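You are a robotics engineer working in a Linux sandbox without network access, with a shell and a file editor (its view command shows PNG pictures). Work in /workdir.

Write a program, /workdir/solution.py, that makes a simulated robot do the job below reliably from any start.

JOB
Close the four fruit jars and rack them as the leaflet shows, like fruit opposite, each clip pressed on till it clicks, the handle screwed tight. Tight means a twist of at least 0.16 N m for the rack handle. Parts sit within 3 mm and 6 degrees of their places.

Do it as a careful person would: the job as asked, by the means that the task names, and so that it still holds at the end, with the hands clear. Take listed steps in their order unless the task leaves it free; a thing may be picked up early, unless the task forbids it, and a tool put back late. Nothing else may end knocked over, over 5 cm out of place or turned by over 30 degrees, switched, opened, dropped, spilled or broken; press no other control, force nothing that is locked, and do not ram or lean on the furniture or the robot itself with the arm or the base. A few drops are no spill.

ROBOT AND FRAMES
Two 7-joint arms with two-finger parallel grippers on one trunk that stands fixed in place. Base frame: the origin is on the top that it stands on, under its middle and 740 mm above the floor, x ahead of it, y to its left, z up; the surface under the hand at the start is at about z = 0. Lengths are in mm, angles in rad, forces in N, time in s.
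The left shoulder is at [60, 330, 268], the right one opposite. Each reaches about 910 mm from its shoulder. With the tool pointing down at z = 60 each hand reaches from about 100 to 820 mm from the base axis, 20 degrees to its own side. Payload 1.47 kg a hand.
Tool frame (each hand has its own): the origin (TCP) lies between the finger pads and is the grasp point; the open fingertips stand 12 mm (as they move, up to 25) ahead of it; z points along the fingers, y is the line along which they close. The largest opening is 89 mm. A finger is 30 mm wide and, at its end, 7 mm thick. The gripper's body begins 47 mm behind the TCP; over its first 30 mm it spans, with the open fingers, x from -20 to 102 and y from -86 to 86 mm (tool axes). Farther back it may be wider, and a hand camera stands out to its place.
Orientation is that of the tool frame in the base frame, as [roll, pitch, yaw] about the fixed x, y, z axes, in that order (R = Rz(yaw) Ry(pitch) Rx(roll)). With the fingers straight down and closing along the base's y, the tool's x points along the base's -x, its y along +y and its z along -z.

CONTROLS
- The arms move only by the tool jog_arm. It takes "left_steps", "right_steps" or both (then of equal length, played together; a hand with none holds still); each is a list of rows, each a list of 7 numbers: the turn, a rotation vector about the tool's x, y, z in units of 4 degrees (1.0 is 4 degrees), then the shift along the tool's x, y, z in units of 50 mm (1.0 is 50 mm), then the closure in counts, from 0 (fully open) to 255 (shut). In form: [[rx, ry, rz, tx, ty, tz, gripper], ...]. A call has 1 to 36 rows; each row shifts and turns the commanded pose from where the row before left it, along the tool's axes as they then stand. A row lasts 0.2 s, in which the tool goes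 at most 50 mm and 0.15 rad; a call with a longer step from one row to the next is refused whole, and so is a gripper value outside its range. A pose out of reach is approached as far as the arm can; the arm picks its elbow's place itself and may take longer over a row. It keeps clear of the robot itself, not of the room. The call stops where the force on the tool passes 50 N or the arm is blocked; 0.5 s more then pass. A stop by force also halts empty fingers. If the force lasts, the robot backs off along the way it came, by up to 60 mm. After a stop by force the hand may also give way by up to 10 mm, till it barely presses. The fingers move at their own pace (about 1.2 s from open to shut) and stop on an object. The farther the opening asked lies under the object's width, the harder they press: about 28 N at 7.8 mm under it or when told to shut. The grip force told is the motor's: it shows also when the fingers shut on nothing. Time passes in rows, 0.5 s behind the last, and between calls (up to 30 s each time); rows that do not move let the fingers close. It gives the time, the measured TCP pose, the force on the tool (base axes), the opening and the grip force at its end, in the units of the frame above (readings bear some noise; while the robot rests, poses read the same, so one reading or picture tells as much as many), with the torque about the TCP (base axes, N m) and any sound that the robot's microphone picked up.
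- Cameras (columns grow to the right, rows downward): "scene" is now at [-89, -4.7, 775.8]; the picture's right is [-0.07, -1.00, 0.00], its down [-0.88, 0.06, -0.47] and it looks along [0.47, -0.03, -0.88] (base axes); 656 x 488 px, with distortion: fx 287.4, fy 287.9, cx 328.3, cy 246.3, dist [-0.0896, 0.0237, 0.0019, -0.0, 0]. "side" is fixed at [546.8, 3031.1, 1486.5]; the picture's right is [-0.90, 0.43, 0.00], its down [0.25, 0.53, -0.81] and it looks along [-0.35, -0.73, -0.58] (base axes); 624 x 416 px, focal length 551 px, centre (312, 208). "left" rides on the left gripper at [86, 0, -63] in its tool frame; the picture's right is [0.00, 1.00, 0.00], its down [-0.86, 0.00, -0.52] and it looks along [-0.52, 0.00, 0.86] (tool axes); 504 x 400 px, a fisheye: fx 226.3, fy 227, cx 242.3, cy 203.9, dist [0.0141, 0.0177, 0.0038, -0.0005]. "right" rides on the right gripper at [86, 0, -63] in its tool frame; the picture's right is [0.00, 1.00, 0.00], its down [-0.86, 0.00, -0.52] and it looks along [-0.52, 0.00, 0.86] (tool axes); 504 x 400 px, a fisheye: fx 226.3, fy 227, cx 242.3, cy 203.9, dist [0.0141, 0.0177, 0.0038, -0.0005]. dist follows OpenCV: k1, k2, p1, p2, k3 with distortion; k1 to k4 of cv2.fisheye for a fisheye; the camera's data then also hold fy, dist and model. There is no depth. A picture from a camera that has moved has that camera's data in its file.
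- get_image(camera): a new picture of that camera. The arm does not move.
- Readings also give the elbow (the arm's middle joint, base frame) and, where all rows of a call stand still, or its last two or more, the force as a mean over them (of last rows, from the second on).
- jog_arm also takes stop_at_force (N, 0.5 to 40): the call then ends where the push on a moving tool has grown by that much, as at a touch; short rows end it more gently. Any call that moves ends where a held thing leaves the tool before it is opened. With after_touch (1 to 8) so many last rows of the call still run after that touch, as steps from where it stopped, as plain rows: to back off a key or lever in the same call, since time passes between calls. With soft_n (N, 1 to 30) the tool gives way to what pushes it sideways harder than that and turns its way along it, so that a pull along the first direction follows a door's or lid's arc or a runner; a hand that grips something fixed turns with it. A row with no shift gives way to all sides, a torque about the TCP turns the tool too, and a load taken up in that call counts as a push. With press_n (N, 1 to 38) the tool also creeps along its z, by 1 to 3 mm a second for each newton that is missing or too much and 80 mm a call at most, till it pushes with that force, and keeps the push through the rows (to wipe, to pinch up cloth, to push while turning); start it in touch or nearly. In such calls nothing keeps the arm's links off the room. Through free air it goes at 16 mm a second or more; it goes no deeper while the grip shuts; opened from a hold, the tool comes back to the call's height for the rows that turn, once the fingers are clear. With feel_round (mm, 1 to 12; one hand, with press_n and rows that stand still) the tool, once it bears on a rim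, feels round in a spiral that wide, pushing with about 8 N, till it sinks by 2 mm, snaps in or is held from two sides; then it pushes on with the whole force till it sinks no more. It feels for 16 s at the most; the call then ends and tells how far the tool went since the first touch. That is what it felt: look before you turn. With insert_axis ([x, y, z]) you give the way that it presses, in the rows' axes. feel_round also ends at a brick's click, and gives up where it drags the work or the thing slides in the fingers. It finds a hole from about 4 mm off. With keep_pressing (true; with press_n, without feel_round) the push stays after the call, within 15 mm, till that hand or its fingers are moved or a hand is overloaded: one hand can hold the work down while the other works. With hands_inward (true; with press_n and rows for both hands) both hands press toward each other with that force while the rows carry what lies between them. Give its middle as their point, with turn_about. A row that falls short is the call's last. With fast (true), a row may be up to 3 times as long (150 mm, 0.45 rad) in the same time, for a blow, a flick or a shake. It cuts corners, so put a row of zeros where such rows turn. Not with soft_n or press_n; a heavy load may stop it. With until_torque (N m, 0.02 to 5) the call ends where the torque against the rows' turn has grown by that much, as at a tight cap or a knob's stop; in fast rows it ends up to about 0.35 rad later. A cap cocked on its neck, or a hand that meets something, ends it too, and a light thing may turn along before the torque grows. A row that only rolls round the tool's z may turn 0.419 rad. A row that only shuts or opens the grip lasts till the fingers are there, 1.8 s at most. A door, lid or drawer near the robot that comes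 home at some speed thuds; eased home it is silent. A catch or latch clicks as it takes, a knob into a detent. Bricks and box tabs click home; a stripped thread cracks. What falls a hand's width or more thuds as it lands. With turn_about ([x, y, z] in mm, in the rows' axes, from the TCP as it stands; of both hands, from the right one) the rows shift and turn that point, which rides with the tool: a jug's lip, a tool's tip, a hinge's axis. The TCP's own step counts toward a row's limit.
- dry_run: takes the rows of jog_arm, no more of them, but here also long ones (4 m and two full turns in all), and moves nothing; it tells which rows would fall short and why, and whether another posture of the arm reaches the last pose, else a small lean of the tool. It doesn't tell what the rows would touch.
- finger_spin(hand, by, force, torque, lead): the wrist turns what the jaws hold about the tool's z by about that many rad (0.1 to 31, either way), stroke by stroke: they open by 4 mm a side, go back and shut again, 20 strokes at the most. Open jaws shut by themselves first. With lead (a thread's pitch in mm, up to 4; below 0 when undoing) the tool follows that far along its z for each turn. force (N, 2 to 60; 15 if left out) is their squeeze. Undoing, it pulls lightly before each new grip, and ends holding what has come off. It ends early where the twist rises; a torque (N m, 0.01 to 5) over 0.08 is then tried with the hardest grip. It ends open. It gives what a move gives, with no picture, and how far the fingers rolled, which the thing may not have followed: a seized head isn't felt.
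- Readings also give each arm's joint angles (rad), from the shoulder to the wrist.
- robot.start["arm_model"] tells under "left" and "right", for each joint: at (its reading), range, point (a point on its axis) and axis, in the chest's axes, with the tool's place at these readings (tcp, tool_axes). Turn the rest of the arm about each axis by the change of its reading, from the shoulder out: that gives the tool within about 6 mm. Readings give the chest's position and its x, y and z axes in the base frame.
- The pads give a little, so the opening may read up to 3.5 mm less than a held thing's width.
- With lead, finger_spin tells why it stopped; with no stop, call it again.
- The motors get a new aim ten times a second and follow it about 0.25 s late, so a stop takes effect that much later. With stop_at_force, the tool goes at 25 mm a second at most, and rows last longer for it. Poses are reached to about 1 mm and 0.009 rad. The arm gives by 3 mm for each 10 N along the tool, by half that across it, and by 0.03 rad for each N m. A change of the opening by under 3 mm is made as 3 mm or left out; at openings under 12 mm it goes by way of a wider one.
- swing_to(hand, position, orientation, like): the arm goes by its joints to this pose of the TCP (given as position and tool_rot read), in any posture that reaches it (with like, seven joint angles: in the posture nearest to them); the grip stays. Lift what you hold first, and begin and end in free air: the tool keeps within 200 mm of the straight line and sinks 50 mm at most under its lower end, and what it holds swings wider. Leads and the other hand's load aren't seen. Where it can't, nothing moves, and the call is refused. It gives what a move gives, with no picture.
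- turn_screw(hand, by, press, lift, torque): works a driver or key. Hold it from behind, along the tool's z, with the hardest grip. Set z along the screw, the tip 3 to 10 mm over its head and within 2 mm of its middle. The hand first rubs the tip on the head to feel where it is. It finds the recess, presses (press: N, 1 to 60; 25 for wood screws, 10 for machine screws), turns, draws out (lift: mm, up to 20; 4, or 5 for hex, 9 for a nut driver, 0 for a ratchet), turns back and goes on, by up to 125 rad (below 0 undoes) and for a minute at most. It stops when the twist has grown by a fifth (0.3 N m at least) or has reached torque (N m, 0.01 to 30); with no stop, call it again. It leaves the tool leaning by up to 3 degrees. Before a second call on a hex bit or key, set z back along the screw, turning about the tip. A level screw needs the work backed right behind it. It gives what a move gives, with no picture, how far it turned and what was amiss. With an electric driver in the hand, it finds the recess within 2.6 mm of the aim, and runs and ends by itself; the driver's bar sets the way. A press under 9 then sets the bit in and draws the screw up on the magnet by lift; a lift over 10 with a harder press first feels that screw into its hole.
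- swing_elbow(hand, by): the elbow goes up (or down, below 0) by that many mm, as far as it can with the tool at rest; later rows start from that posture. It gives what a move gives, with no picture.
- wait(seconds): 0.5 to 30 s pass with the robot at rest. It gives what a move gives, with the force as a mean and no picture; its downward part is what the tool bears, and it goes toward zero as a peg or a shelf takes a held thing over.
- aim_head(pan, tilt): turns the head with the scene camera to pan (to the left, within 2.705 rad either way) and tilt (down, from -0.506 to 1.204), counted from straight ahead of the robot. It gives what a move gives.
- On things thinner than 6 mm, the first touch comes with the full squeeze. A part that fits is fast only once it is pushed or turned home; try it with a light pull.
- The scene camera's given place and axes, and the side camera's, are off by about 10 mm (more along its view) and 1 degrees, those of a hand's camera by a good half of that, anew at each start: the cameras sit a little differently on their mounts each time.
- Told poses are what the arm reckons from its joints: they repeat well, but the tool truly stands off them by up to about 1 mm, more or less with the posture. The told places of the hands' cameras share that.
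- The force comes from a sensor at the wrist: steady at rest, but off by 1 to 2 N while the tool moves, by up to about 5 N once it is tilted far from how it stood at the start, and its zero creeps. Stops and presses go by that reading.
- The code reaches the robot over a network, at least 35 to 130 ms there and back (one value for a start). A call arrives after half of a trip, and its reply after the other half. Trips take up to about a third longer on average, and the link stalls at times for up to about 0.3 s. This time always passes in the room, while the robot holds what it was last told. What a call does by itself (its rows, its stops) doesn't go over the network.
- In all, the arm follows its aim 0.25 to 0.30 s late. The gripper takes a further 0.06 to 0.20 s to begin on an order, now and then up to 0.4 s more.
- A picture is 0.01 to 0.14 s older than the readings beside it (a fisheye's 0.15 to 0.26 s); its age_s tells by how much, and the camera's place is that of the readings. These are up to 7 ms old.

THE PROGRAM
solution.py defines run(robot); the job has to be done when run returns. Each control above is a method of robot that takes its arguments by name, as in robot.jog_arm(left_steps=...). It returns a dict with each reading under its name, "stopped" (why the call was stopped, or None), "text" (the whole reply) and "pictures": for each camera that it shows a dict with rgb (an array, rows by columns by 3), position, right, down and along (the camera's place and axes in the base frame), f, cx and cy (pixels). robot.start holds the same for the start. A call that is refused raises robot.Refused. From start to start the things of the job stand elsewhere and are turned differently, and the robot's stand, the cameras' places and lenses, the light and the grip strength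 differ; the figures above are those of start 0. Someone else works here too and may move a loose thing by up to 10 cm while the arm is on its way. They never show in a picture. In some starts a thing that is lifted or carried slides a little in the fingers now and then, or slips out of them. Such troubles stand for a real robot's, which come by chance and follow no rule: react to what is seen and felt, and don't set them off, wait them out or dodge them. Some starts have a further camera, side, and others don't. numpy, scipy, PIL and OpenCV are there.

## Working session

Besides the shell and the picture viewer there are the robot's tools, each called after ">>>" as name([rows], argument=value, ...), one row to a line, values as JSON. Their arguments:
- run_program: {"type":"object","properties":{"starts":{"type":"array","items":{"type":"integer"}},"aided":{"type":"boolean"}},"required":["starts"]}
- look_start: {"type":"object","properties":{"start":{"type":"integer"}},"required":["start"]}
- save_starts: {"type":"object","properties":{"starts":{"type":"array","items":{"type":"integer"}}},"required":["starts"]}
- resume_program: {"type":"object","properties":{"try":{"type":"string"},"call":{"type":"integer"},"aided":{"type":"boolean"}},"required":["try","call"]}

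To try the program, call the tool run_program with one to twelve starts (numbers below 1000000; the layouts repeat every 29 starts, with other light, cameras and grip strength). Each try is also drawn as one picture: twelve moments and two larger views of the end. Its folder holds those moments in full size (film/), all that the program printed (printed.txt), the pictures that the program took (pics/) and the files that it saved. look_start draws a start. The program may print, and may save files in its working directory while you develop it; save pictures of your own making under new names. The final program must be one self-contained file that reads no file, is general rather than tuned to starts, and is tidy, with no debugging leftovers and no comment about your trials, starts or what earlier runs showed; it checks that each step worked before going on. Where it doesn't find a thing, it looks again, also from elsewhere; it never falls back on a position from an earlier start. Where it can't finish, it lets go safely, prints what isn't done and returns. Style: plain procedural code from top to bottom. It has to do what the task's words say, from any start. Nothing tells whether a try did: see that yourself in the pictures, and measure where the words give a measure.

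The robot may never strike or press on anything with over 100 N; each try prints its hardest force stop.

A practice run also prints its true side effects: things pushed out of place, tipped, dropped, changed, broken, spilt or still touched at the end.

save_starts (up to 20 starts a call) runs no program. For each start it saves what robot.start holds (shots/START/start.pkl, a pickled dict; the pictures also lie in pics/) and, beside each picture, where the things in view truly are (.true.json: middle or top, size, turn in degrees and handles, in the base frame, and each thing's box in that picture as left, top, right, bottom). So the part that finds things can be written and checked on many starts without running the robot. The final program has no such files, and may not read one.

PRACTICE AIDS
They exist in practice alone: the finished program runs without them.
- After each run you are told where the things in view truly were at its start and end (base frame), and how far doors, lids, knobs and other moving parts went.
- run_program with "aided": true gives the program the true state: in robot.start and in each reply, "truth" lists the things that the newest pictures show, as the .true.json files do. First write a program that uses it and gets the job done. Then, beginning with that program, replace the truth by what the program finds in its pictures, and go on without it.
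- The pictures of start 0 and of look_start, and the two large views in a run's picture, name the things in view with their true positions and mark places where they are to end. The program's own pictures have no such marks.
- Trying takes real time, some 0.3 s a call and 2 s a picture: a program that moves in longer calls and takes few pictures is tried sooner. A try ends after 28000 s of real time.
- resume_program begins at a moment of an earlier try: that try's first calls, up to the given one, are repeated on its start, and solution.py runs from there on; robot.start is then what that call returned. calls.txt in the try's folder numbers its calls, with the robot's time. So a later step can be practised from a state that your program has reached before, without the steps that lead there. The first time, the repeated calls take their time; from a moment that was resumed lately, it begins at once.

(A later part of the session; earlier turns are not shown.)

View /workdir/v/a.png

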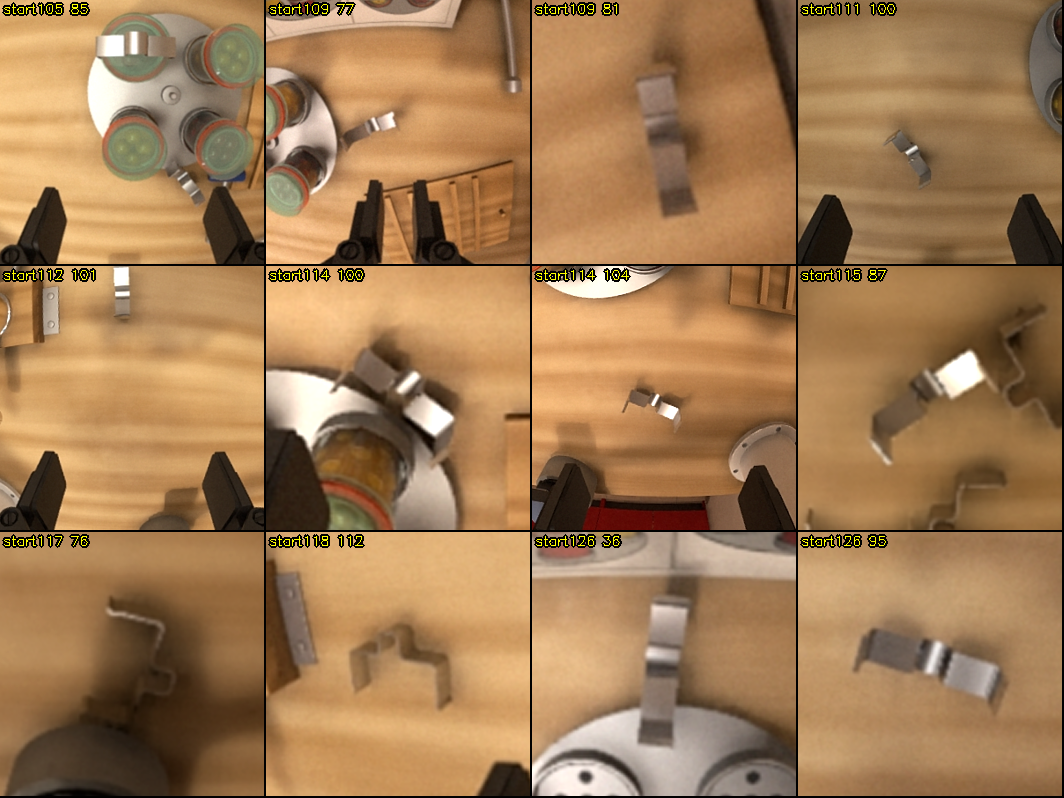

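```bash
cd /workdir && wc -l src/*.py log.py
```

```text
   492 src/p1_motion.py
   171 src/p2_camera.py
   173 src/p3_room.py
   473 src/p4_parts.py
   269 src/p5_survey.py
   523 src/p6_carry.py
   307 src/p7_job.py
    93 log.py
  2501 total
```

```bash
cd /workdir && cat src/p7_job.py
```

```text
# ---------------------------------------------------------------- the steps of the job

def without_load(view):
    (p, r), balls = view["pose"], state[view["hand"]]["load"]["balls"]
    return without(view, np.c_[p + balls[:, :3] @ r.T, balls[:, 3] + 2])


def bring_to_rack(hand, kind, socket, extra_cost=lambda q: 0):
    """Bring the load over its place in the rack, and return that place as it is seen from there."""
    for _ in range(3):
        before = world["rack"]["at"]
        number = carry_to(hand, rack_places(kind, socket), "the rack", extra_cost)
        view = without_load(take_view(hand))
        if not see_rack([view], 10):
            views = [without_load(view) for view in look_round(hand, before, 380)]
            find_rack(views)
            see_rack(views, 20)
        elif apart(before, world["rack"]["at"]) < 6:
            at, rot, _ = rack_places(kind, socket)[number]
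            if kind in ("ring", "lid", "clip"):
                top = world["rack"]["stacks"][socket][-1]
                seen = fit_round([view], top, at_height(at, SEATS[top]), 4.6)
                at = at + 0.75 * at_height(seen["at"] - at, 0) * (seen["score"] > 0.3)
            return at, rot
    raise Trouble("the rack doesn't stay put")


def add_jar(kind, socket):
    """Put a jar into a socket; if it doesn't show there afterwards, it counts as loose again."""
    def sits(views):
        seen = fit_jar(views, jar, 6) if views else None
        return not views or (seen["score"] > 0.25 and apart(seen["at"], at) < 3.5)

    hand = fetch(kind, socket)
    at, rot = bring_to_rack(hand, kind, socket)
    jar = {"kind": kind, "at": at, **state[hand]["load"]["extras"]}
    seat_load(hand, at, rot, 1.6)
    let_go(hand, 72)
    if not sits([take_view(hand)]) and not sits(look_round(hand, at, 220)):
        miss(kind, at, "doesn't sit right")
    world["rack"]["stacks"][socket].append(kind)


def centre_on_jar(hand, at):
    """Push what lies on a jar to its middle, by shutting the fingers on the flange one way, then across."""
    take_turn(hand)
    grip(hand, 80)
    yaws = range(0, 180, 15)
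    for _ in range(2):
        options = [option for yaw in yaws for tilt in (0, -15, 15, -30, 30)
                   for option in pinches(at_height(at, 63), heading(yaw), turn(heading(yaw), tilt) @ -UP, 56.8, 80,
                                         abs(tilt) / 15)]
        option = hover_at(hand, rank_poses(hand, options), "the jar")
        state["retreat"] = option["p"] + option["back"]
        if settle(hand, option["p"], option["r"]):
            grip(hand, 56)
        let_go(hand, 80)
        yaws = bearing(option["r"][:, 1]) + np.arange(60, 121, 15)


def inspect(socket):
    """Centre what lies on the jar in a socket, and see what that is."""
    at = sockets()[socket]
    hand = hand_near(at)
    centre_on_jar(hand, at)
    views = [take_view(hand)]
    tops = [kind for kind in ("lid", "ring") if lies_on_jar(views, kind, at_height(at, SEATS[kind]))]
    world["rack"]["stacks"][socket][1:] = ["ring", "lid"] if "lid" in tops else tops
    world["doubtful"].discard(socket)


def add_top(kind, socket):
    """Put a ring or a lid onto the jar in a socket."""
    hand = fetch(kind, socket)
    at, rot = bring_to_rack(hand, kind, socket)
    world["doubtful"].add(socket)
    if kind == "lid":
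        seat_load(hand, at, rot, 1.6)
    elif touch_down(hand, at, rot, 14) > 5:
        raise Trouble("something is in the ring's way")
    let_go(hand, 17 if kind == "ring" else 72)
    views, at = [take_view(hand)], at_height(at, SEATS[kind])
    if not lies_on_jar(views, kind, at) or (kind == "ring" and apart(fit_round(views, kind, at, 6)["at"], at) > 2.5):
        raise Trouble(f"the {kind} doesn't sit right")
    world["rack"]["stacks"][socket].append(kind)
    world["doubtful"].discard(socket)


def press_home(hand, rest):
    """Press the clip down; tells whether it clicks or, unheard, has taken hold of the jar."""
    state["heard"] = False
    for _ in range(40):
        push = np.array(reading(hand, "force")) - rest
        stopped = shift(hand, at_height(0.15 * push, -1.5 if push[2] < 38 else -0.7))["stopped"]
        if state["heard"] or stopped or push[2] > 45:
            break
    glide(hand, pose(hand)[0])
    if state["heard"]:
        return True
    holds = shift(hand, 7 * UP, step=2.0)[f"{hand}_force"][2] < rest[2] - 1.4
    if holds:
        feel(hand, -9 * UP, 5)
    return holds


def add_clip(kind, socket):
    """Press a clip onto the lid in a socket, lying the way the leaflet shows."""
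    hand = fetch(kind, socket)
    at, rot = bring_to_rack(hand, kind, socket)
    rest = np.array(reading(hand, "force"))
    for across in (0, 2, -2, 4, -4):
        if not any(touch_down(hand, at + rot @ (along, across, 0), rot, 42) < 20 for along in (0, 2.5, -2.5, 5, -5)):
            world["sought"] = (kind, at)
            raise Trouble("the clip won't go over the lid")
        if press_home(hand, rest):
            world["rack"]["stacks"][socket].append(kind)
            return let_go(hand, 30)
    world["doubtful"].add(socket)
    raise Trouble("the clip doesn't click")


def wrist_room(hand, q):
    """How many degrees the tool can still turn clockwise, seen from above, on the wrist alone."""
    arm = state[hand]["arm"]
    return float(np.degrees(2.75 - q[6] * np.sign(arm["axes"][6] @ arm["tool"][:, 2])))


def spin(hand, degrees, step=8.0, **options):
    """Turn the tool clockwise about the handle's axis; tells whether the turn was stopped."""
    (p, r), pivot = state[hand]["aim"], world["pivot"]
    n = int(np.ceil(abs(degrees) / step))
    rows = [[*(-UP @ r * degrees / n / 4).tolist(), 0, 0, 0, counts(state[hand]["opening"])]] * n
    reply = command("jog_arm", **{f"{hand}_steps": rows}, turn_about=(at_height(pivot - p, 0) @ r).tolist(), **options)
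    swung = turn(UP, -degrees)
    state[hand]["aim"] = (at_height(pivot + swung @ (p - pivot), pose(hand)[0][2]), swung @ r)
    if reply["stopped"]:
        state[hand]["aim"] = pose(hand)
    return bool(reply["stopped"])


def start_handle():
    """Set the handle on the stud in the rack's middle, and turn it until it has taken the thread."""
    hand = fetch("handle", None)
    see_foot(hand)
    at, rot = bring_to_rack(hand, "handle", None, lambda q: abs(wrist_room(hand, q) - 300) / 30)
    hanging = reading(hand, "force")[2]
    seat_load(hand, at, rot, 1.3)
    p, r = state[hand]["aim"]
    world["pivot"] = p + r @ state[hand]["load"]["at"]
    spin(hand, min(280, wrist_room(hand, joints(hand))), press_n=4, until_torque=0.09)
    rest = state[hand]["aim"][0]
    if not any(shift(hand, UP)[f"{hand}_force"][2] < hanging - 3.5 for _ in range(6)):
        raise Trouble("the handle hasn't taken the thread")
    glide(hand, rest)
    state[hand]["load"] = state["retreat"] = None
    world["handle"] = "started"


def screw_down(hand):
    """Turn the handle half a turn at a grip until it is tight."""
    for _ in range(12):
        grip(hand, 86)
        slack, (p, r) = reading(hand, "moment")[2], pose(hand)
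        glide(hand, at_height(world["pivot"], p[2]), turn(UP, bearing(-r[:, 0])) @ DOWN)
        if wrist_room(hand, joints(hand)) < 150:
            spin(hand, -180)
        settle(hand, at_height(world["pivot"], p[2]), state[hand]["aim"][1])
        if abs(grip(hand, 0) - 18.4) > 3.5:
            world["handle"] = "loose"
            let_go(hand, 86)
            miss("handle", world["pivot"], "has come off the stud")
        if spin(hand, min(180, wrist_room(hand, joints(hand))), 5.0, press_n=4, until_torque=0.09):
            for _ in range(14):
                spin(hand, 3, press_n=6)
                if reading(hand, "moment")[2] - slack >= 0.24:
                    return
    raise Trouble("the handle doesn't come tight")


def add_handle():
    if world["handle"] == "loose":
        start_handle()
    hand = state["working"]
    screw_down(hand)
    world["handle"] = "tight"
    p, r = pose(hand)
    world["parts"].append(part_at("handle", at_height(p, 17), turn(UP, bearing(r[:, 0]))))
    let_go(hand, 60)


# ---------------------------------------------------------------- the job

def recover():
    """Get the working hand free and empty, with what it held set down, and look for what is missing."""
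    hand = state["working"]
    state[hand]["aim"] = pose(hand)
    if state["retreat"] is not None:
        retreat, state["retreat"] = state["retreat"], None
        glide(hand, retreat, step=12.0)
    load = state[hand]["load"]
    if load:
        p, r = pose(hand)
        part = part_at(load["kind"], p + r @ load["at"], r @ load["rot"])
        set_down(hand, free_spots(part, part["standing"]))
    if state["missing"]:
        (kind, place), state["missing"] = state["missing"], None
        grip(hand, OPEN)
        may_be_on_jar = not search_near(kind, place) and kind in ("ring", "lid")
        if may_be_on_jar or place[2] > CLEAR_HEIGHT:
            world["doubtful"] |= {k for k, socket in enumerate(sockets()) if apart(socket, place) < 130}


def persist(step):
    """Do a step, starting it over when something goes wrong; tells whether it got done."""
    for attempt in range(9):
        try:
            if attempt:
                recover()
            step()
            world["margin"] = 1.0
            return True
        except (Trouble, Missing, ArithmeticError, LookupError, ValueError) as trouble:
            print(f"Starting a step over: {trouble}.")
    return False


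def begin(robot):
    """Take over the robot's state, and get a first idea of the room from the pictures at the start."""
    state.update(robot=robot, reading=robot.start, working="right", retreat=None, missing=None, heard=False)
    for hand in HANDS:
        state[hand] = {"arm": load_arm(robot.start, hand), "aim": pose(hand), "rest": joints(hand),
                       "opening": OPEN, "load": None, "mount": np.zeros(6), "refused": [], "parked": False}
    map_room([make_view(hand, robot.start["pictures"][hand]) for hand in HANDS])
    rack = {"kind": "rack", "at": np.array([300.0, -150, 0]), "yaw": 0.0, "stacks": [[], [], [], []]}
    world.update({"rack": rack, "parts": [rack], "handle": "loose", "failed grips": [], "margin": 1.0,
                  "doubtful": set(), "sought": None, "emptied": False,
                  "heights": np.full(bench_grid(*CLUTTER_AREA, CELL).shape[:2], 150.0)})
    clear_clutter([])


def clear_round_rack():
    """Shift the parts that the filled rack would hem in, while there is room to take them."""
    filled = {**world["rack"], "stacks": np.transpose(LAYERS).tolist()}
    near = [part for kind in ("lid", "clip", "handle") for part in parts_of(kind)
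            if apart(part["at"], filled["at"]) < 180]
    for part in near:
        goal = free_spots(part, False)
        now = plan_pick(part, goal, False)
        world["parts"].append(filled)
        later = plan_pick(part, goal, False)
        forget(filled)
        if now and (not later or later[1][0]["cost"] > now[1][0]["cost"] + 3.5):
            shift_part(part)


def advance():
    """Put right what is amiss in the rack, if anything is; else do the leaflet's next step."""
    stacks = world["rack"]["stacks"]
    for part in strays():
        return shift_part(part) or make_room(part)
    if world["sought"]:
        sought, world["sought"] = world["sought"], None
        grip(state["working"], OPEN)
        return search_near(*sought)
    for socket in [socket for socket in world["doubtful"] if 0 < len(stacks[socket]) < len(LAYERS)]:
        return inspect(socket)
    for layer, step in enumerate((add_jar, add_top, add_top, add_clip)):
        for socket, kind in enumerate(LAYERS[layer]):
            if len(stacks[socket]) == layer:
                return step(kind, socket)
    return add_handle()


def assemble():
    """Work through the leaflet's steps, up to one that can't be done."""
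    for _ in range(60):
        if world["handle"] == "tight" or not persist(advance):
            return


def stand_down():
    """Put down whatever is still held, open the fingers and take the hand clear."""
    hand = state["working"]
    state["missing"] = None
    if not persist(recover) and state[hand]["load"]:
        for _ in range(8):
            if feel(hand, -70 * UP, 3):
                break
    if state[hand]["load"] or world["handle"] == "started":
        let_go(hand, 80)
    park(hand)


def run(robot):
    begin(robot)
    if persist(survey):
        persist(clear_round_rack)
        assemble()
    persist(stand_down)
    for layer, kinds in enumerate(LAYERS):
        lacking = sum(len(stack) <= layer for stack in world["rack"]["stacks"])
        if lacking:
            print(f"Not done: {lacking} of the {kinds[0] if layer else 'jar'}s not in place.")
    if world["handle"] != "tight":
        print("Not done: the handle not screwed tight.")
```

```bash
cd /workdir && cat src/p6_carry.py
```

```text
# ---------------------------------------------------------------- grips

def tilt_of(part):
    return tipped([part.get("tilt", (0, 0))])[0]


def frame_of(part):
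    """A part's own frame: the middle of its underside and its axes, as if it stood upright."""
    if part["kind"] == "handle":
        y = unit(np.cross(-part["stem"], part["axis"]))
        return part["at"] + HANDLE_LENGTH * part["stem"], np.array([np.cross(y, -part["stem"]), y, -part["stem"]]).T
    rot = tilt_of(part) @ turn(UP, part.get("yaw", 0))
    if part.get("standing", True):
        return part["at"], rot
    if part["kind"] == "clip":
        return part["at"] - CLIP_LEG * rot[:, 1] + 8 * UP, rot @ turn((1, 0, 0), -90)
    return part["at"] - 57 * rot[:, 0] + 26 * UP, rot @ turn((0, 1, 0), 87)


def part_at(kind, at, rot):
    """The part whose own frame is (at, rot), set down on the bench."""
    part = {"kind": kind, "at": at_height(at, 0), "yaw": bearing(rot[:, 0]), "standing": rot[2, 2] > 0.7}
    if kind == "handle":
        part.update(at=at + HANDLE_LENGTH * rot[:, 2], stem=-rot[:, 2], axis=rot[:, 0])
    elif kind == "clip" and not part["standing"]:
        part.update(at=at_height(at + CLIP_LEG * rot[:, 2], 0), yaw=bearing(rot[:, 2]) - 90)
    elif not part["standing"]:
        part.update(at=at_height(at + 57 * rot[:, 2], 0), yaw=bearing(rot[:, 2]))
    return part


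def balls_of(kind):
    """A part as balls (x, y, z, radius) in its own frame."""
    if kind == "handle":
        return np.array([(x, 0, HANDLE_LENGTH, 11) for x in range(-24, 25, 12)]
                        + [(0, 0, z, 13 if z < 15 else 7) for z in range(9, 126, 9)])
    if kind == "clip":
        return np.array([(x, 0, 27, 9) for x in range(-28, 29, 8)] + [(0, 0, 36, 10)]
                        + [(x, 0, z, 9) for x in (-29, 29) for z in (7, 17)])
    rings = {"ring": [(25.5, 1.5, 20, 5)], "lid": [(22, 7, 12, 9), (9, 7, 4, 10)]}.get(
        kind, [(20, 8, 10, 9), (0, 30, 1, 29), (22, 59, 12, 10), (0, 52, 1, 22)])
    return np.concatenate([np.c_[circle(radius, z, count), np.full(count, size)] for radius, z, count, size in rings])


def pinches(tip, closing, approach, size, opening, cost, floor=1.2, **more):
    """The two ways of shutting the fingers on something of that size, their tips' middle at tip or above the floor."""
    options = []
    for y in (closing, -closing):
        r = np.array([np.cross(y, approach), y, approach]).T
        lowest = tip[2] - 15 * abs(r[2, 0]) - (opening / 2 + 7) * abs(r[2, 1])
        p = tip - approach * (tip_reach(size) + max(0, floor - lowest) / -approach[2])
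        options.append({"p": p, "r": r, "back": -HOVER * approach, "size": size, "opening": opening, "cost": cost,
                        "rests": False, "final": True, **more})
    return options


def round_grips(part):
    """Jars are taken by the flange, lids by the rim, and rings by their wall."""
    options, at = [], part["at"]
    if not part.get("standing", True):
        mouth, across = heading(part["yaw"]), heading(part["yaw"] + 90)
        for tilt in (30, 22, 10, 0, -25):
            approach = turn(across, tilt) @ -UP
            options += pinches(at - 30 * mouth + 27.5 * UP + 11 * approach, across, approach, 52, 72, (30 - tilt) / 20)
        return options
    for yaw in range(0, 360 if part["kind"] == "ring" else 180, 15):
        across = heading(yaw)
        if part["kind"] == "ring":
            options += pinches(at + 23.2 * across, across, -UP, 10.4, 22, 0, 0, rests=True)
            for tilt in (-18, 18):
                approach = turn(across, tilt) @ -UP
                tip = at + 25.3 * across + 10.5 * unit(approach * (1, 1, 0)) + 4.6 * UP
                for opening in (20, 14):
                    options += pinches(tip, across, approach, 6.5, opening, 8 - opening / 4, 0, rests=True, final=False)
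            continue
        for tilt in (0, -15, 15, -30, 30, -42, 42):
            approach = turn(across, tilt) @ -UP
            if part["kind"] == "lid":
                tip = at + 2 * UP + 9 * unit(approach * (1, 1, 0)) + 15 * abs(np.sin(np.radians(tilt))) * UP
            else:
                tip = at + 57 * UP + 22 * approach
            for opening in (76, 67):
                options += pinches(tip, across, approach, 56.8, opening, abs(tilt) / 15 + (76 - opening) / 12)
    if part["kind"] in JARS and at[2] > 4:
        return [{**option, "back": HOVER * UP} for option in options]
    if np.any(part.get("tilt")) or over_rack(part):
        rot = tilt_of(part)
        options = [{**o, "p": at + rot @ (o["p"] - at), "r": rot @ o["r"], "back": rot @ o["back"]} for o in options]
        return [{**o, "cost": o["cost"] + sunk(o)} for o in options if sunk(o) < 4 - world["margin"]]
    return options


def sunk(option):
    """How far a grip's fingertips would be in the bench, the board or the rack's frame."""
    tips = np.array([(x, side * y, tip_reach(option["size"])) for x in range(-15, 16, 5) for side in (-1, 1)
                     for y in np.arange(option["size"] / 2, option["opening"] / 2 + 8, 2)])
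    tips = option["p"] + tips @ option["r"].T
    return max(0, (floor_under(tips) - tips[:, 2]).max())


def clip_grips(clip):
    """A standing clip is pressed on by its hump, from above; the other grips serve to stand it up or shift it."""
    options, at = [], clip["at"]
    along, legs = heading(clip["yaw"]), heading(clip["yaw"] - 90)
    if clip["standing"]:
        options += pinches(at + 29.3 * UP, along, -UP, 14.8, 28, 0, rests=True)
        for tilt in range(-45, 46, 15):
            options += pinches(at + 30 * UP, along, turn(along, tilt) @ -UP, 14.8, 26, 1, 30, final=False)
            options += pinches(at + 24 * UP, legs, turn(legs, tilt) @ -UP, 16, 28, 1, final=False)
        return options
    for tilt in (30, 22, 40, 15, 0, -15, -30, -40):
        cos, sin = np.cos(np.radians(tilt)), np.sin(np.radians(tilt))
        approach, height = sin * legs - cos * UP, (1.2 + 15 * abs(sin)) * UP
        for opening in (78, 72):
            cost = abs(tilt - 30) / 25 + (78 - opening) / 6
            options += pinches(at + (27 - 15 * cos) * legs + height, along, approach, 64.4, opening, cost)
        if -15 <= tilt <= 22:
            back = 2 + 15 * cos + 16 * max(-sin, 0) / cos
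            options += pinches(at - back * legs + height, along, approach, 14.8, 26, 3.5)
        options += pinches(at - 6.5 * legs + height, legs, sin * along - cos * UP, 13.5, 26, 2 + abs(tilt) / 30,
                           final=False)
    return options


def handle_grips(handle):
    """A standing handle is taken by its bar, a lying one by its stem; an end of the bar serves to shift it."""
    at, rot = frame_of(handle)
    if handle["standing"]:
        return pinches(handle["at"] + 20.4 * handle["stem"], rot[:, 1], handle["stem"], 18.4, 44, 0,
                       final=not over_rack(handle))
    options, stem = [], rot[:, 2]
    for roll in (0, -15, 15, -30, 30, -45, 45):
        closing = turn(stem, roll) @ unit(np.cross(UP, stem))
        for pitch in (30, 15, 0, -20, -40):
            approach = turn(closing, pitch) @ np.cross(closing, stem)
            for length in (90, 70, 50, 35):
                for depth in (7, 3):
                    cost = abs(roll) / 25 + (30 - pitch) / 30 + (90 - length) / 30 + (7 - depth) / 5
                    grips = pinches(at + length * stem + depth * approach, closing, approach, 10, 22, cost)
                    options += [o for o in grips if (o["p"] - at - length * stem) @ approach > -23.5]
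    for outward in (rot[:, 0], -rot[:, 0]):
        down = np.cross(outward, stem) * np.sign(np.cross(stem, outward)[2])
        for tilt in np.radians((0, 15, 30)):
            approach = np.cos(tilt) * down - np.sin(tilt) * outward
            options += pinches(handle["at"] + 22.5 * outward + 7 * down, stem, approach, 18.4, 30, 3, final=False)
    return options


def grips_of(part):
    return {"clip": clip_grips, "handle": handle_grips}.get(part["kind"], round_grips)(part)


def as_load(part, option, p, r):
    """How a part sits in a tool that has shut on it at the pose (p, r)."""
    at, rot = frame_of(part)
    load = {"kind": part["kind"], "size": option["size"], "opening": option["opening"],
            "level": part["kind"] in JARS and part.get("standing", True),
            "extras": {key: part[key] for key in ("top",) if key in part}}
    return seated(load, (at - p) @ r, r.T @ rot)


def seated(load, at, rot):
    balls = balls_of(load["kind"])
    return {**load, "at": at, "rot": rot, "balls": np.c_[at + balls[:, :3] @ rot.T, balls[:, 3]]}


# ---------------------------------------------------------------- places

def all_round(at, rot, cost=0.0, step=30):
    """A place (at, rot, cost) for a part, turned every way about the upright."""
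    return [(at, turn(UP, yaw) @ rot, cost) for yaw in range(0, 360, step)]


def free_spots(part, upright):
    """Places on the bare bench within easy reach, for a part as it lies or stood upright."""
    grid = bench_grid((140, 560), (-520, 380), 20, 15).reshape(-1, 3)
    room = 55 + gap_to_room(grid[:, None], np.array([55.0]), [part])
    reach = {side: np.linalg.norm(grid[:, :2] - (60, side * 330), axis=1) for side in (-1, 1)}
    cost = ((95 - room) / 10 + np.linalg.norm(grid - world["rack"]["at"], axis=1) / 250
            + np.maximum(0, 250 - np.linalg.norm(grid, axis=1)) / 25
            + 3 * (not upright) * (np.linalg.norm(grid - part["at"], axis=1) < 80)
            + sum(weight * (np.maximum(0, reach[side] - 540) + np.maximum(0, 280 - reach[side])) / 60
                  for side, weight in ((-1, 1.0), (1, 0.3))))
    spots = []
    for i in np.argsort(cost):
        if room[i] > 45 and on_bench(grid[i], 50) and all(apart(grid[i], spot) > 70 for spot, _ in spots):
            spots.append((grid[i], cost[i]))
    at, rot = (0 * UP, np.eye(3)) if upright else frame_of({**part, "tilt": (0, 0)})
    if part["kind"] == "handle" and not upright:
        rot = Rotation.align_vectors([UP if part["standing"] else rot[:, 2] * (1, 1, 0)], [rot[:, 2]])[0].as_matrix() @ rot
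    middle = balls_of(part["kind"])[:, :3].mean(0) * (0, 0, 1)
    height = 0 if upright or part.get("standing", True) else {"handle": 10, "clip": 8}.get(part["kind"], 26)
    places = [(at_height(spot - turned @ middle, height), turned, cost)
              for spot, cost in spots[:6] for _, turned, _ in all_round(at, rot)]
    return places if upright else with_room_to_grip(part, places)


def with_room_to_grip(part, places):
    """The places, dearer where the hand would lack the room to take the part up again."""
    ats, rots = (np.array([place[k] for place in places]).reshape(-1, *shape) for k, shape in ((0, [3]), (1, [3, 3])))
    gaps = []
    for option in sorted((o for o in grips_of(part) if o["final"]), key=lambda o: o["cost"])[:2]:
        load = as_load(part, option, option["p"], option["r"])
        r = rots @ load["rot"].T
        gaps.append(hand_gap(ats - r @ load["at"], r, option["opening"], [part]) if places else [])
    return [(at, rot, cost + max(0, 8 - gap) / 2) for (at, rot, cost), gap in zip(places, np.min(gaps, 0))]


def rack_places(kind, socket):
    """The places for a part on the stack in a socket, or for the handle on the stud."""
    rack = world["rack"]
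    at = at_height(rack["at"] if kind == "handle" else sockets()[socket], RESTS[kind])
    return all_round(at, turn(UP, rack["yaw"] + 90), step=180 if kind == "clip" else 20)


def put_options(load, places, skip=()):
    """The tool poses that hold the load a little above each of the places, where it has room."""
    options = []
    for number, (at, rot, cost) in enumerate(places):
        r = rot @ load["rot"].T
        options.append({"p": at - r @ load["at"] + 8 * UP, "r": r, "back": (HOVER - 8) * UP, "cost": cost,
                        "opening": load["opening"], "place": number})
    if not options:
        return []
    p, r = (np.array([option[key] for option in options]) for key in "pr")
    room = np.minimum(gap_to_room(*place_balls(load["balls"], p, r), [world["rack"], *skip]),
                      bench_gap(p, r, load["opening"]) - 2)
    return [option for option, gap in zip(options, room) if gap > 7 + world["margin"]]


def style_of(load):
    """What matters about a grip when the part may be put down turned any way."""
    return (load["opening"], *np.round(load["at"] / 4), *np.round(load["rot"][:, 2] * 10))


def plan_hand(hand, part, grips, places, skip):
    """The grips, best first, with which this hand can take a part and put it at one of the places."""
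    puts, good = {}, []
    for _ in range(5):
        ranked = rank_poses(hand, grips, skip)
        for option in ranked:
            style = style_of(option["load"])
            if style not in puts and not (good and sum(map(bool, puts.values())) >= 3):
                puts[style] = rank_poses(hand, put_options(option["load"], places, [part]), [part], most=24)
            if puts.get(style):
                onward = min(put["cost"] / 2 + 0.5 * max(0, abs(put["q"][4] - option["q"][4]) - 1.5) ** 2
                             * (1 + 4 * option["load"]["level"]) for put in puts[style])
                good.append({**option, "cost": option["cost"] + onward})
        if not ranked or any(option["cost"] < 7 for option in good):
            break
        grips = [option for option in grips if style_of(option["load"]) not in puts]
        puts = {}
    return sorted(good, key=lambda option: option["cost"])


def plan_pick(part, places, final, ignore=()):
    """The hand, and its grips best first, that can take a part and put it at one of the places."""
    grips = []
    for option in grips_of(part):
        doubt = sum(3 * (abs(option["r"][:, 1] @ r[:, 1]) > 0.9) + 2 * (angle_between(option["r"], r) < 25)
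                    for p, r in world["failed grips"] if np.linalg.norm(option["p"] - p) < 15)
        if doubt < 10 and (option["final"] or not final):
            grips.append({**option, "cost": option["cost"] + doubt,
                          "load": as_load(part, option, option["p"], option["r"])})
    skip = [part, *ignore] + parts_of("board") * (part["kind"] == "ring" or bool(np.any(part.get("tilt"))))
    plans = []
    for hand in sorted(HANDS, key=lambda hand: hand != state["working"]):
        if not state[hand]["mount"].any() or (plans and plans[0][2] < 4):
            continue
        good = plan_hand(hand, part, grips, places, skip)
        if good:
            plans.append((hand, good, good[0]["cost"] + (hand != state["working"])))
    return min(plans, key=lambda plan: plan[2])[:2] if plans else None


def plan_move(part, places):
    """The hand, the grips and the goal for a part's next move; None if there is none.

    A standing part goes straight to its places. One that lies is first stood up on a free spot,
    and one that is hard to get at, or has fallen onto something, is first shifted as it is.
    """
    if (part["at"][2] < 4 or part["kind"] in ("ring", "handle")) and not np.any(part.get("tilt")):
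        goal = places if part.get("standing", True) else free_spots(part, True)
        plan = plan_pick(part, goal, True)
        if plan:
            return *plan, goal
    goal = free_spots(part, False)
    plan = plan_pick(part, goal, False)
    return plan and (*plan, goal)


# ---------------------------------------------------------------- picking up and setting down

def see_again(view, part):
    """The part as a close view shows it, near where it was thought to be; None if it isn't there."""
    kind = part["kind"]
    if kind == "clip":
        seen = fit_clip([view], (*part["at"][:2], part["yaw"]), part["standing"], 9, part["at"][2])
        return seen if seen["score"] > 0.19 else None
    if kind in JARS and not part.get("standing", True):
        seen = fit_fallen_jar([view], (*part["at"][:2], part["yaw"]), 9, 20)
        return {**seen, "kind": kind} if seen["score"] > 0.4 else None
    if kind != "handle":
        tilt = part.get("tilt", (0, 0))
        rise = 6 * (kind == "ring" and not np.any(tilt))
        seen = fit_jar([view], part, 12) if kind in JARS else fit_round([view], kind, part["at"], 12, rise, tilt)
        return seen if seen["score"] > 0.25 else None
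    bar = blue_blob(view, part["at"], 50)
    if bar is None or apart(bar[0], part["at"]) > 12:
        return None
    if not part["standing"] or over_rack(part):
        return part if apart(bar[0], part["at"]) < 4 else None
    foot = fit_round([view], "foot", at_height(bar[0], 0), 4.6)
    return {**part, "at": at_height(foot["at"] if foot["score"] > 0.4 else bar[0], HANDLE_LENGTH),
            "axis": heading(bar[1]) * np.sign(heading(bar[1]) @ part["axis"])}


def check_grip(hand):
    load, width = state[hand]["load"], reading(hand, "grip_width")
    if width < 3:
        lose_load(hand)
    if abs(width - load["size"]) > 3.5:
        load["size"] = width
        raise Trouble(f"the {load['kind']} sits askew in the fingers")


def aim_at(hand, part, grips):
    """Hover over a part for the first of the grips that can be reached, and fit that grip to a last look."""
    take_turn(hand)
    grip(hand, OPEN if part["kind"] == "handle" else grips[0]["opening"])
    option = hover_at(hand, grips, f"the {part['kind']}")
    seen, just_found = see_again(take_view(hand), part), part.pop("just found", False)
    if seen is None and not just_found:
        forget(part)
        miss(part["kind"], part["at"], "isn't where it was")
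    world["failed grips"].append((option["p"], option["r"]))
    old_at, old_rot = frame_of(part)
    part.update(seen or {})
    at, rot = frame_of(part)
    p, r = at + rot @ old_rot.T @ (option["p"] - old_at), rot @ old_rot.T @ option["r"]
    if hand_gap(p[None], r[None], option["opening"], option["skip"])[0] < world["margin"] - 3:
        raise Trouble(f"the {part['kind']} has moved")
    check_reach(hand, p + 2 * r[:, 2], r)
    if state[hand]["opening"] != option["opening"]:
        grip(hand, option["opening"])
    return {**option, "p": p, "r": r}


def pick(hand, part, grips):
    """Take a part and lift it."""
    part["tries"] = part.get("tries", 0) + 1
    option = aim_at(hand, part, grips)
    p, r = option["p"], option["r"]
    state["retreat"] = p + option["back"]
    glide(hand, p + option["back"], r)
    if settle(hand, p - 7 * r[:, 2], r) and feel(hand, (12 if option["rests"] else 7) * r[:, 2], 3):
        shift(hand, -0.4 * r[:, 2])
    forget(part)
    if (pose(hand)[0] - p) @ r[:, 2] < (-5 if option["rests"] else -3):
        miss(part["kind"], part["at"], "doesn't let the fingers down")
    if abs(grip(hand, 0) - option["size"]) > 3.5:
        grip(hand, option["opening"])
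        miss(part["kind"], part["at"], "isn't between the fingers")
    state[hand]["load"] = as_load(part, option, *((p, r) if option["rests"] else pose(hand)))
    shift(hand, option["back"], step=12.0)
    state["retreat"] = None
    check_grip(hand)
    world["failed grips"].pop()


def carry_to(hand, places, what, extra_cost=lambda q: 0):
    """Bring the load over the best of the places, and return that place's number."""
    ranked = rank_poses(hand, put_options(state[hand]["load"], places))
    option = hover_at(hand, sorted(ranked, key=lambda option: option["cost"] + extra_cost(option["q"])), what)
    check_grip(hand)
    return option["place"]


def touch_down(hand, at, rot, clear, depth=5):
    """Lower the load from clear above a place until it rests; returns how far above the place that is."""
    load = state[hand]["load"]
    r = rot @ load["rot"].T
    p = at - r @ load["at"]
    if state[hand]["aim"][0][2] < p[2] + clear:
        glide(hand, at_height(state[hand]["aim"][0], p[2] + clear))
    glide(hand, at_height(p, min(state[hand]["aim"][0][2], p[2] + max(clear, CLEAR_HEIGHT - at[2]))), r)
    state["retreat"] = p + HOVER * UP
    rests = not settle(hand, p + clear * UP, r, load["at"]) or feel(hand, -(clear + depth) * UP, 2.5)
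    check_grip(hand)
    if not rests:
        state[hand]["load"] = seated(load, load["at"] + depth * UP @ r, load["rot"])
        raise Trouble(f"the {load['kind']} finds nothing to rest on")
    return pose(hand)[0][2] - p[2]


def take_up_slide(hand, at, rot, high):
    """Feel on the ledge beside its place how far the load has slid down in the fingers, and allow for that."""
    load, r = state[hand]["load"], state[hand]["aim"][1]
    ledge = LEDGES[load["kind"]]
    slid = touch_down(hand, at + 7 * r[:, 1], rot, high + ledge + 4) - ledge
    if slid > 18:
        raise Trouble(f"something is in the {load['kind']}'s way")
    if slid > 1.5:
        state[hand]["load"] = seated(load, load["at"] - slid * UP @ r, load["rot"])
    return slid > 1.5


def seat_load(hand, at, rot, spacing):
    """Lower the load into its place; where it lands high, try round about, so far apart."""
    kind = state[hand]["load"]["kind"]
    ledge, seated_below = LEDGES[kind], 8.0 if kind in JARS else 2.2
    for hop, aside in enumerate([0 * UP, *circle(spacing, 0, 6), *circle(1.85 * spacing, 0, 12)]):
        high = touch_down(hand, at + aside, rot, ledge + (5 if hop else 16))
        if high > (ledge + 1.5 if hop else seated_below) and take_up_slide(hand, at, rot, high):
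            high = touch_down(hand, at + aside, rot, ledge + 5)
        if high < -1.5 and kind == "handle":
            raise Trouble("the handle has missed the stud")
        if high <= seated_below:
            return
    raise Trouble(f"the {kind} won't go down into its place")


def let_go(hand, opening):
    """Open the fingers, draw them back along their own line, and rise."""
    state[hand]["load"] = state["retreat"] = None
    grip(hand, opening)
    z = state[hand]["aim"][1][:, 2]
    shift(hand, -WITHDRAW * z, step=12.0)
    shift(hand, (HOVER + WITHDRAW * z[2]) * UP)


def see_foot(hand):
    """If the load is the handle, hanging by its bar, work out from the place of its foot how it leans."""
    load, (p, r) = state[hand]["load"], pose(hand)
    if load["kind"] != "handle" or load["rot"][2, 2] > -0.9:
        return
    foot = fit_round([take_view(hand)], "foot", p + r @ load["at"], 24)
    if foot["score"] > 0.4:
        at, bar = (foot["at"] - p) @ r, load["at"] + HANDLE_LENGTH * load["rot"][:, 2]
        lean = Rotation.align_vectors([unit(bar * (1, 0, 1) - at)], [load["rot"][:, 2]])[0].as_matrix()
        state[hand]["load"] = seated(load, at, lean @ load["rot"])


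def set_down(hand, places):
    """Put the load on the bench at one of the places; it is a known part again."""
    at, rot, _ = places[carry_to(hand, places, "a free spot")]
    see_foot(hand)
    touch_down(hand, at, rot, 24, 22)
    load, (p, r) = state[hand]["load"], pose(hand)
    part = part_at(load["kind"], at_height(p + r @ load["at"], at[2]), r @ load["rot"])
    world["parts"].append({**part, **load["extras"]})
    if part["kind"] == "handle":
        state[hand]["load"] = None
        grip(hand, load["size"] + 5)
    let_go(hand, load["opening"] + 14 * (part["kind"] == "handle"))


def shift_part(part):
    """Put a part on a free spot as it is; tells whether there was a way to."""
    goal = free_spots(part, False)
    plan = plan_pick(part, goal, False)
    if plan:
        pick(plan[0], part, plan[1])
        set_down(plan[0], goal)
    return bool(plan)


def make_room(part):
    """Shift a neighbour that keeps the hands from a part; failing that, make do with less room."""
    racked = [(apart(socket, part["at"]), k) for k, socket in enumerate(sockets())
              if 0 < len(world["rack"]["stacks"][k]) < len(LAYERS)]
    if racked and min(racked)[0] < 75 and part["kind"] not in JARS:
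        loosen(min(racked)[1])
        forget(part)
        world["sought"] = (part["kind"], part["at"])
        return
    spots = free_spots(part, False)
    loose = [known for known in world["parts"] if known is not part and known["kind"] not in ("rack", "board")]
    for neighbour in sorted(loose, key=lambda known: apart(known["at"], part["at"]))[:3]:
        if plan_pick(part, spots, False, [neighbour]) and shift_part(neighbour):
            return
    world["failed grips"] = world["failed grips"][1:]
    world["margin"] = max(world["margin"] - 2.5, -6.5)
    raise Trouble(f"no hand can take the {part['kind']}")


def loose_parts(kind):
    """The loose parts of a kind, in the order to try them; they are looked for if none is known."""
    for thorough in (False, True):
        if not parts_of(kind):
            search_for(kind, thorough)
    if not parts_of(kind):
        if kind != "handle" and not world["emptied"]:
            world.update(emptied=True, sought=(kind, world["rack"]["at"]))
            for socket in range(len(SOCKETS)):
                loosen(socket)
        raise Trouble(f"no {kind} is to be seen")
    return sorted(parts_of(kind), key=lambda part: (part.get("tries", 0), "top" not in part, not part.get("standing"),
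                                                    -part["at"][1]))


def fetch(kind, socket):
    """Pick up a part so that it can be put in its place in the rack; returns the hand that holds it."""
    for moves in range(6):
        parts, places = loose_parts(kind), rack_places(kind, socket)
        if strays():
            raise Trouble("the rack has to be cleared first")
        if moves >= 3:
            world["margin"] = max(world["margin"] - 2.5, -6.5)
        for part in parts:
            plan = plan_move(part, places)
            if plan:
                hand, grips, goal = plan
                pick(hand, part, grips)
                if goal is places:
                    return hand
                set_down(hand, goal)
                break
        else:
            make_room(parts[0])
    raise Trouble(f"the {kind} can't be brought to its place")
```

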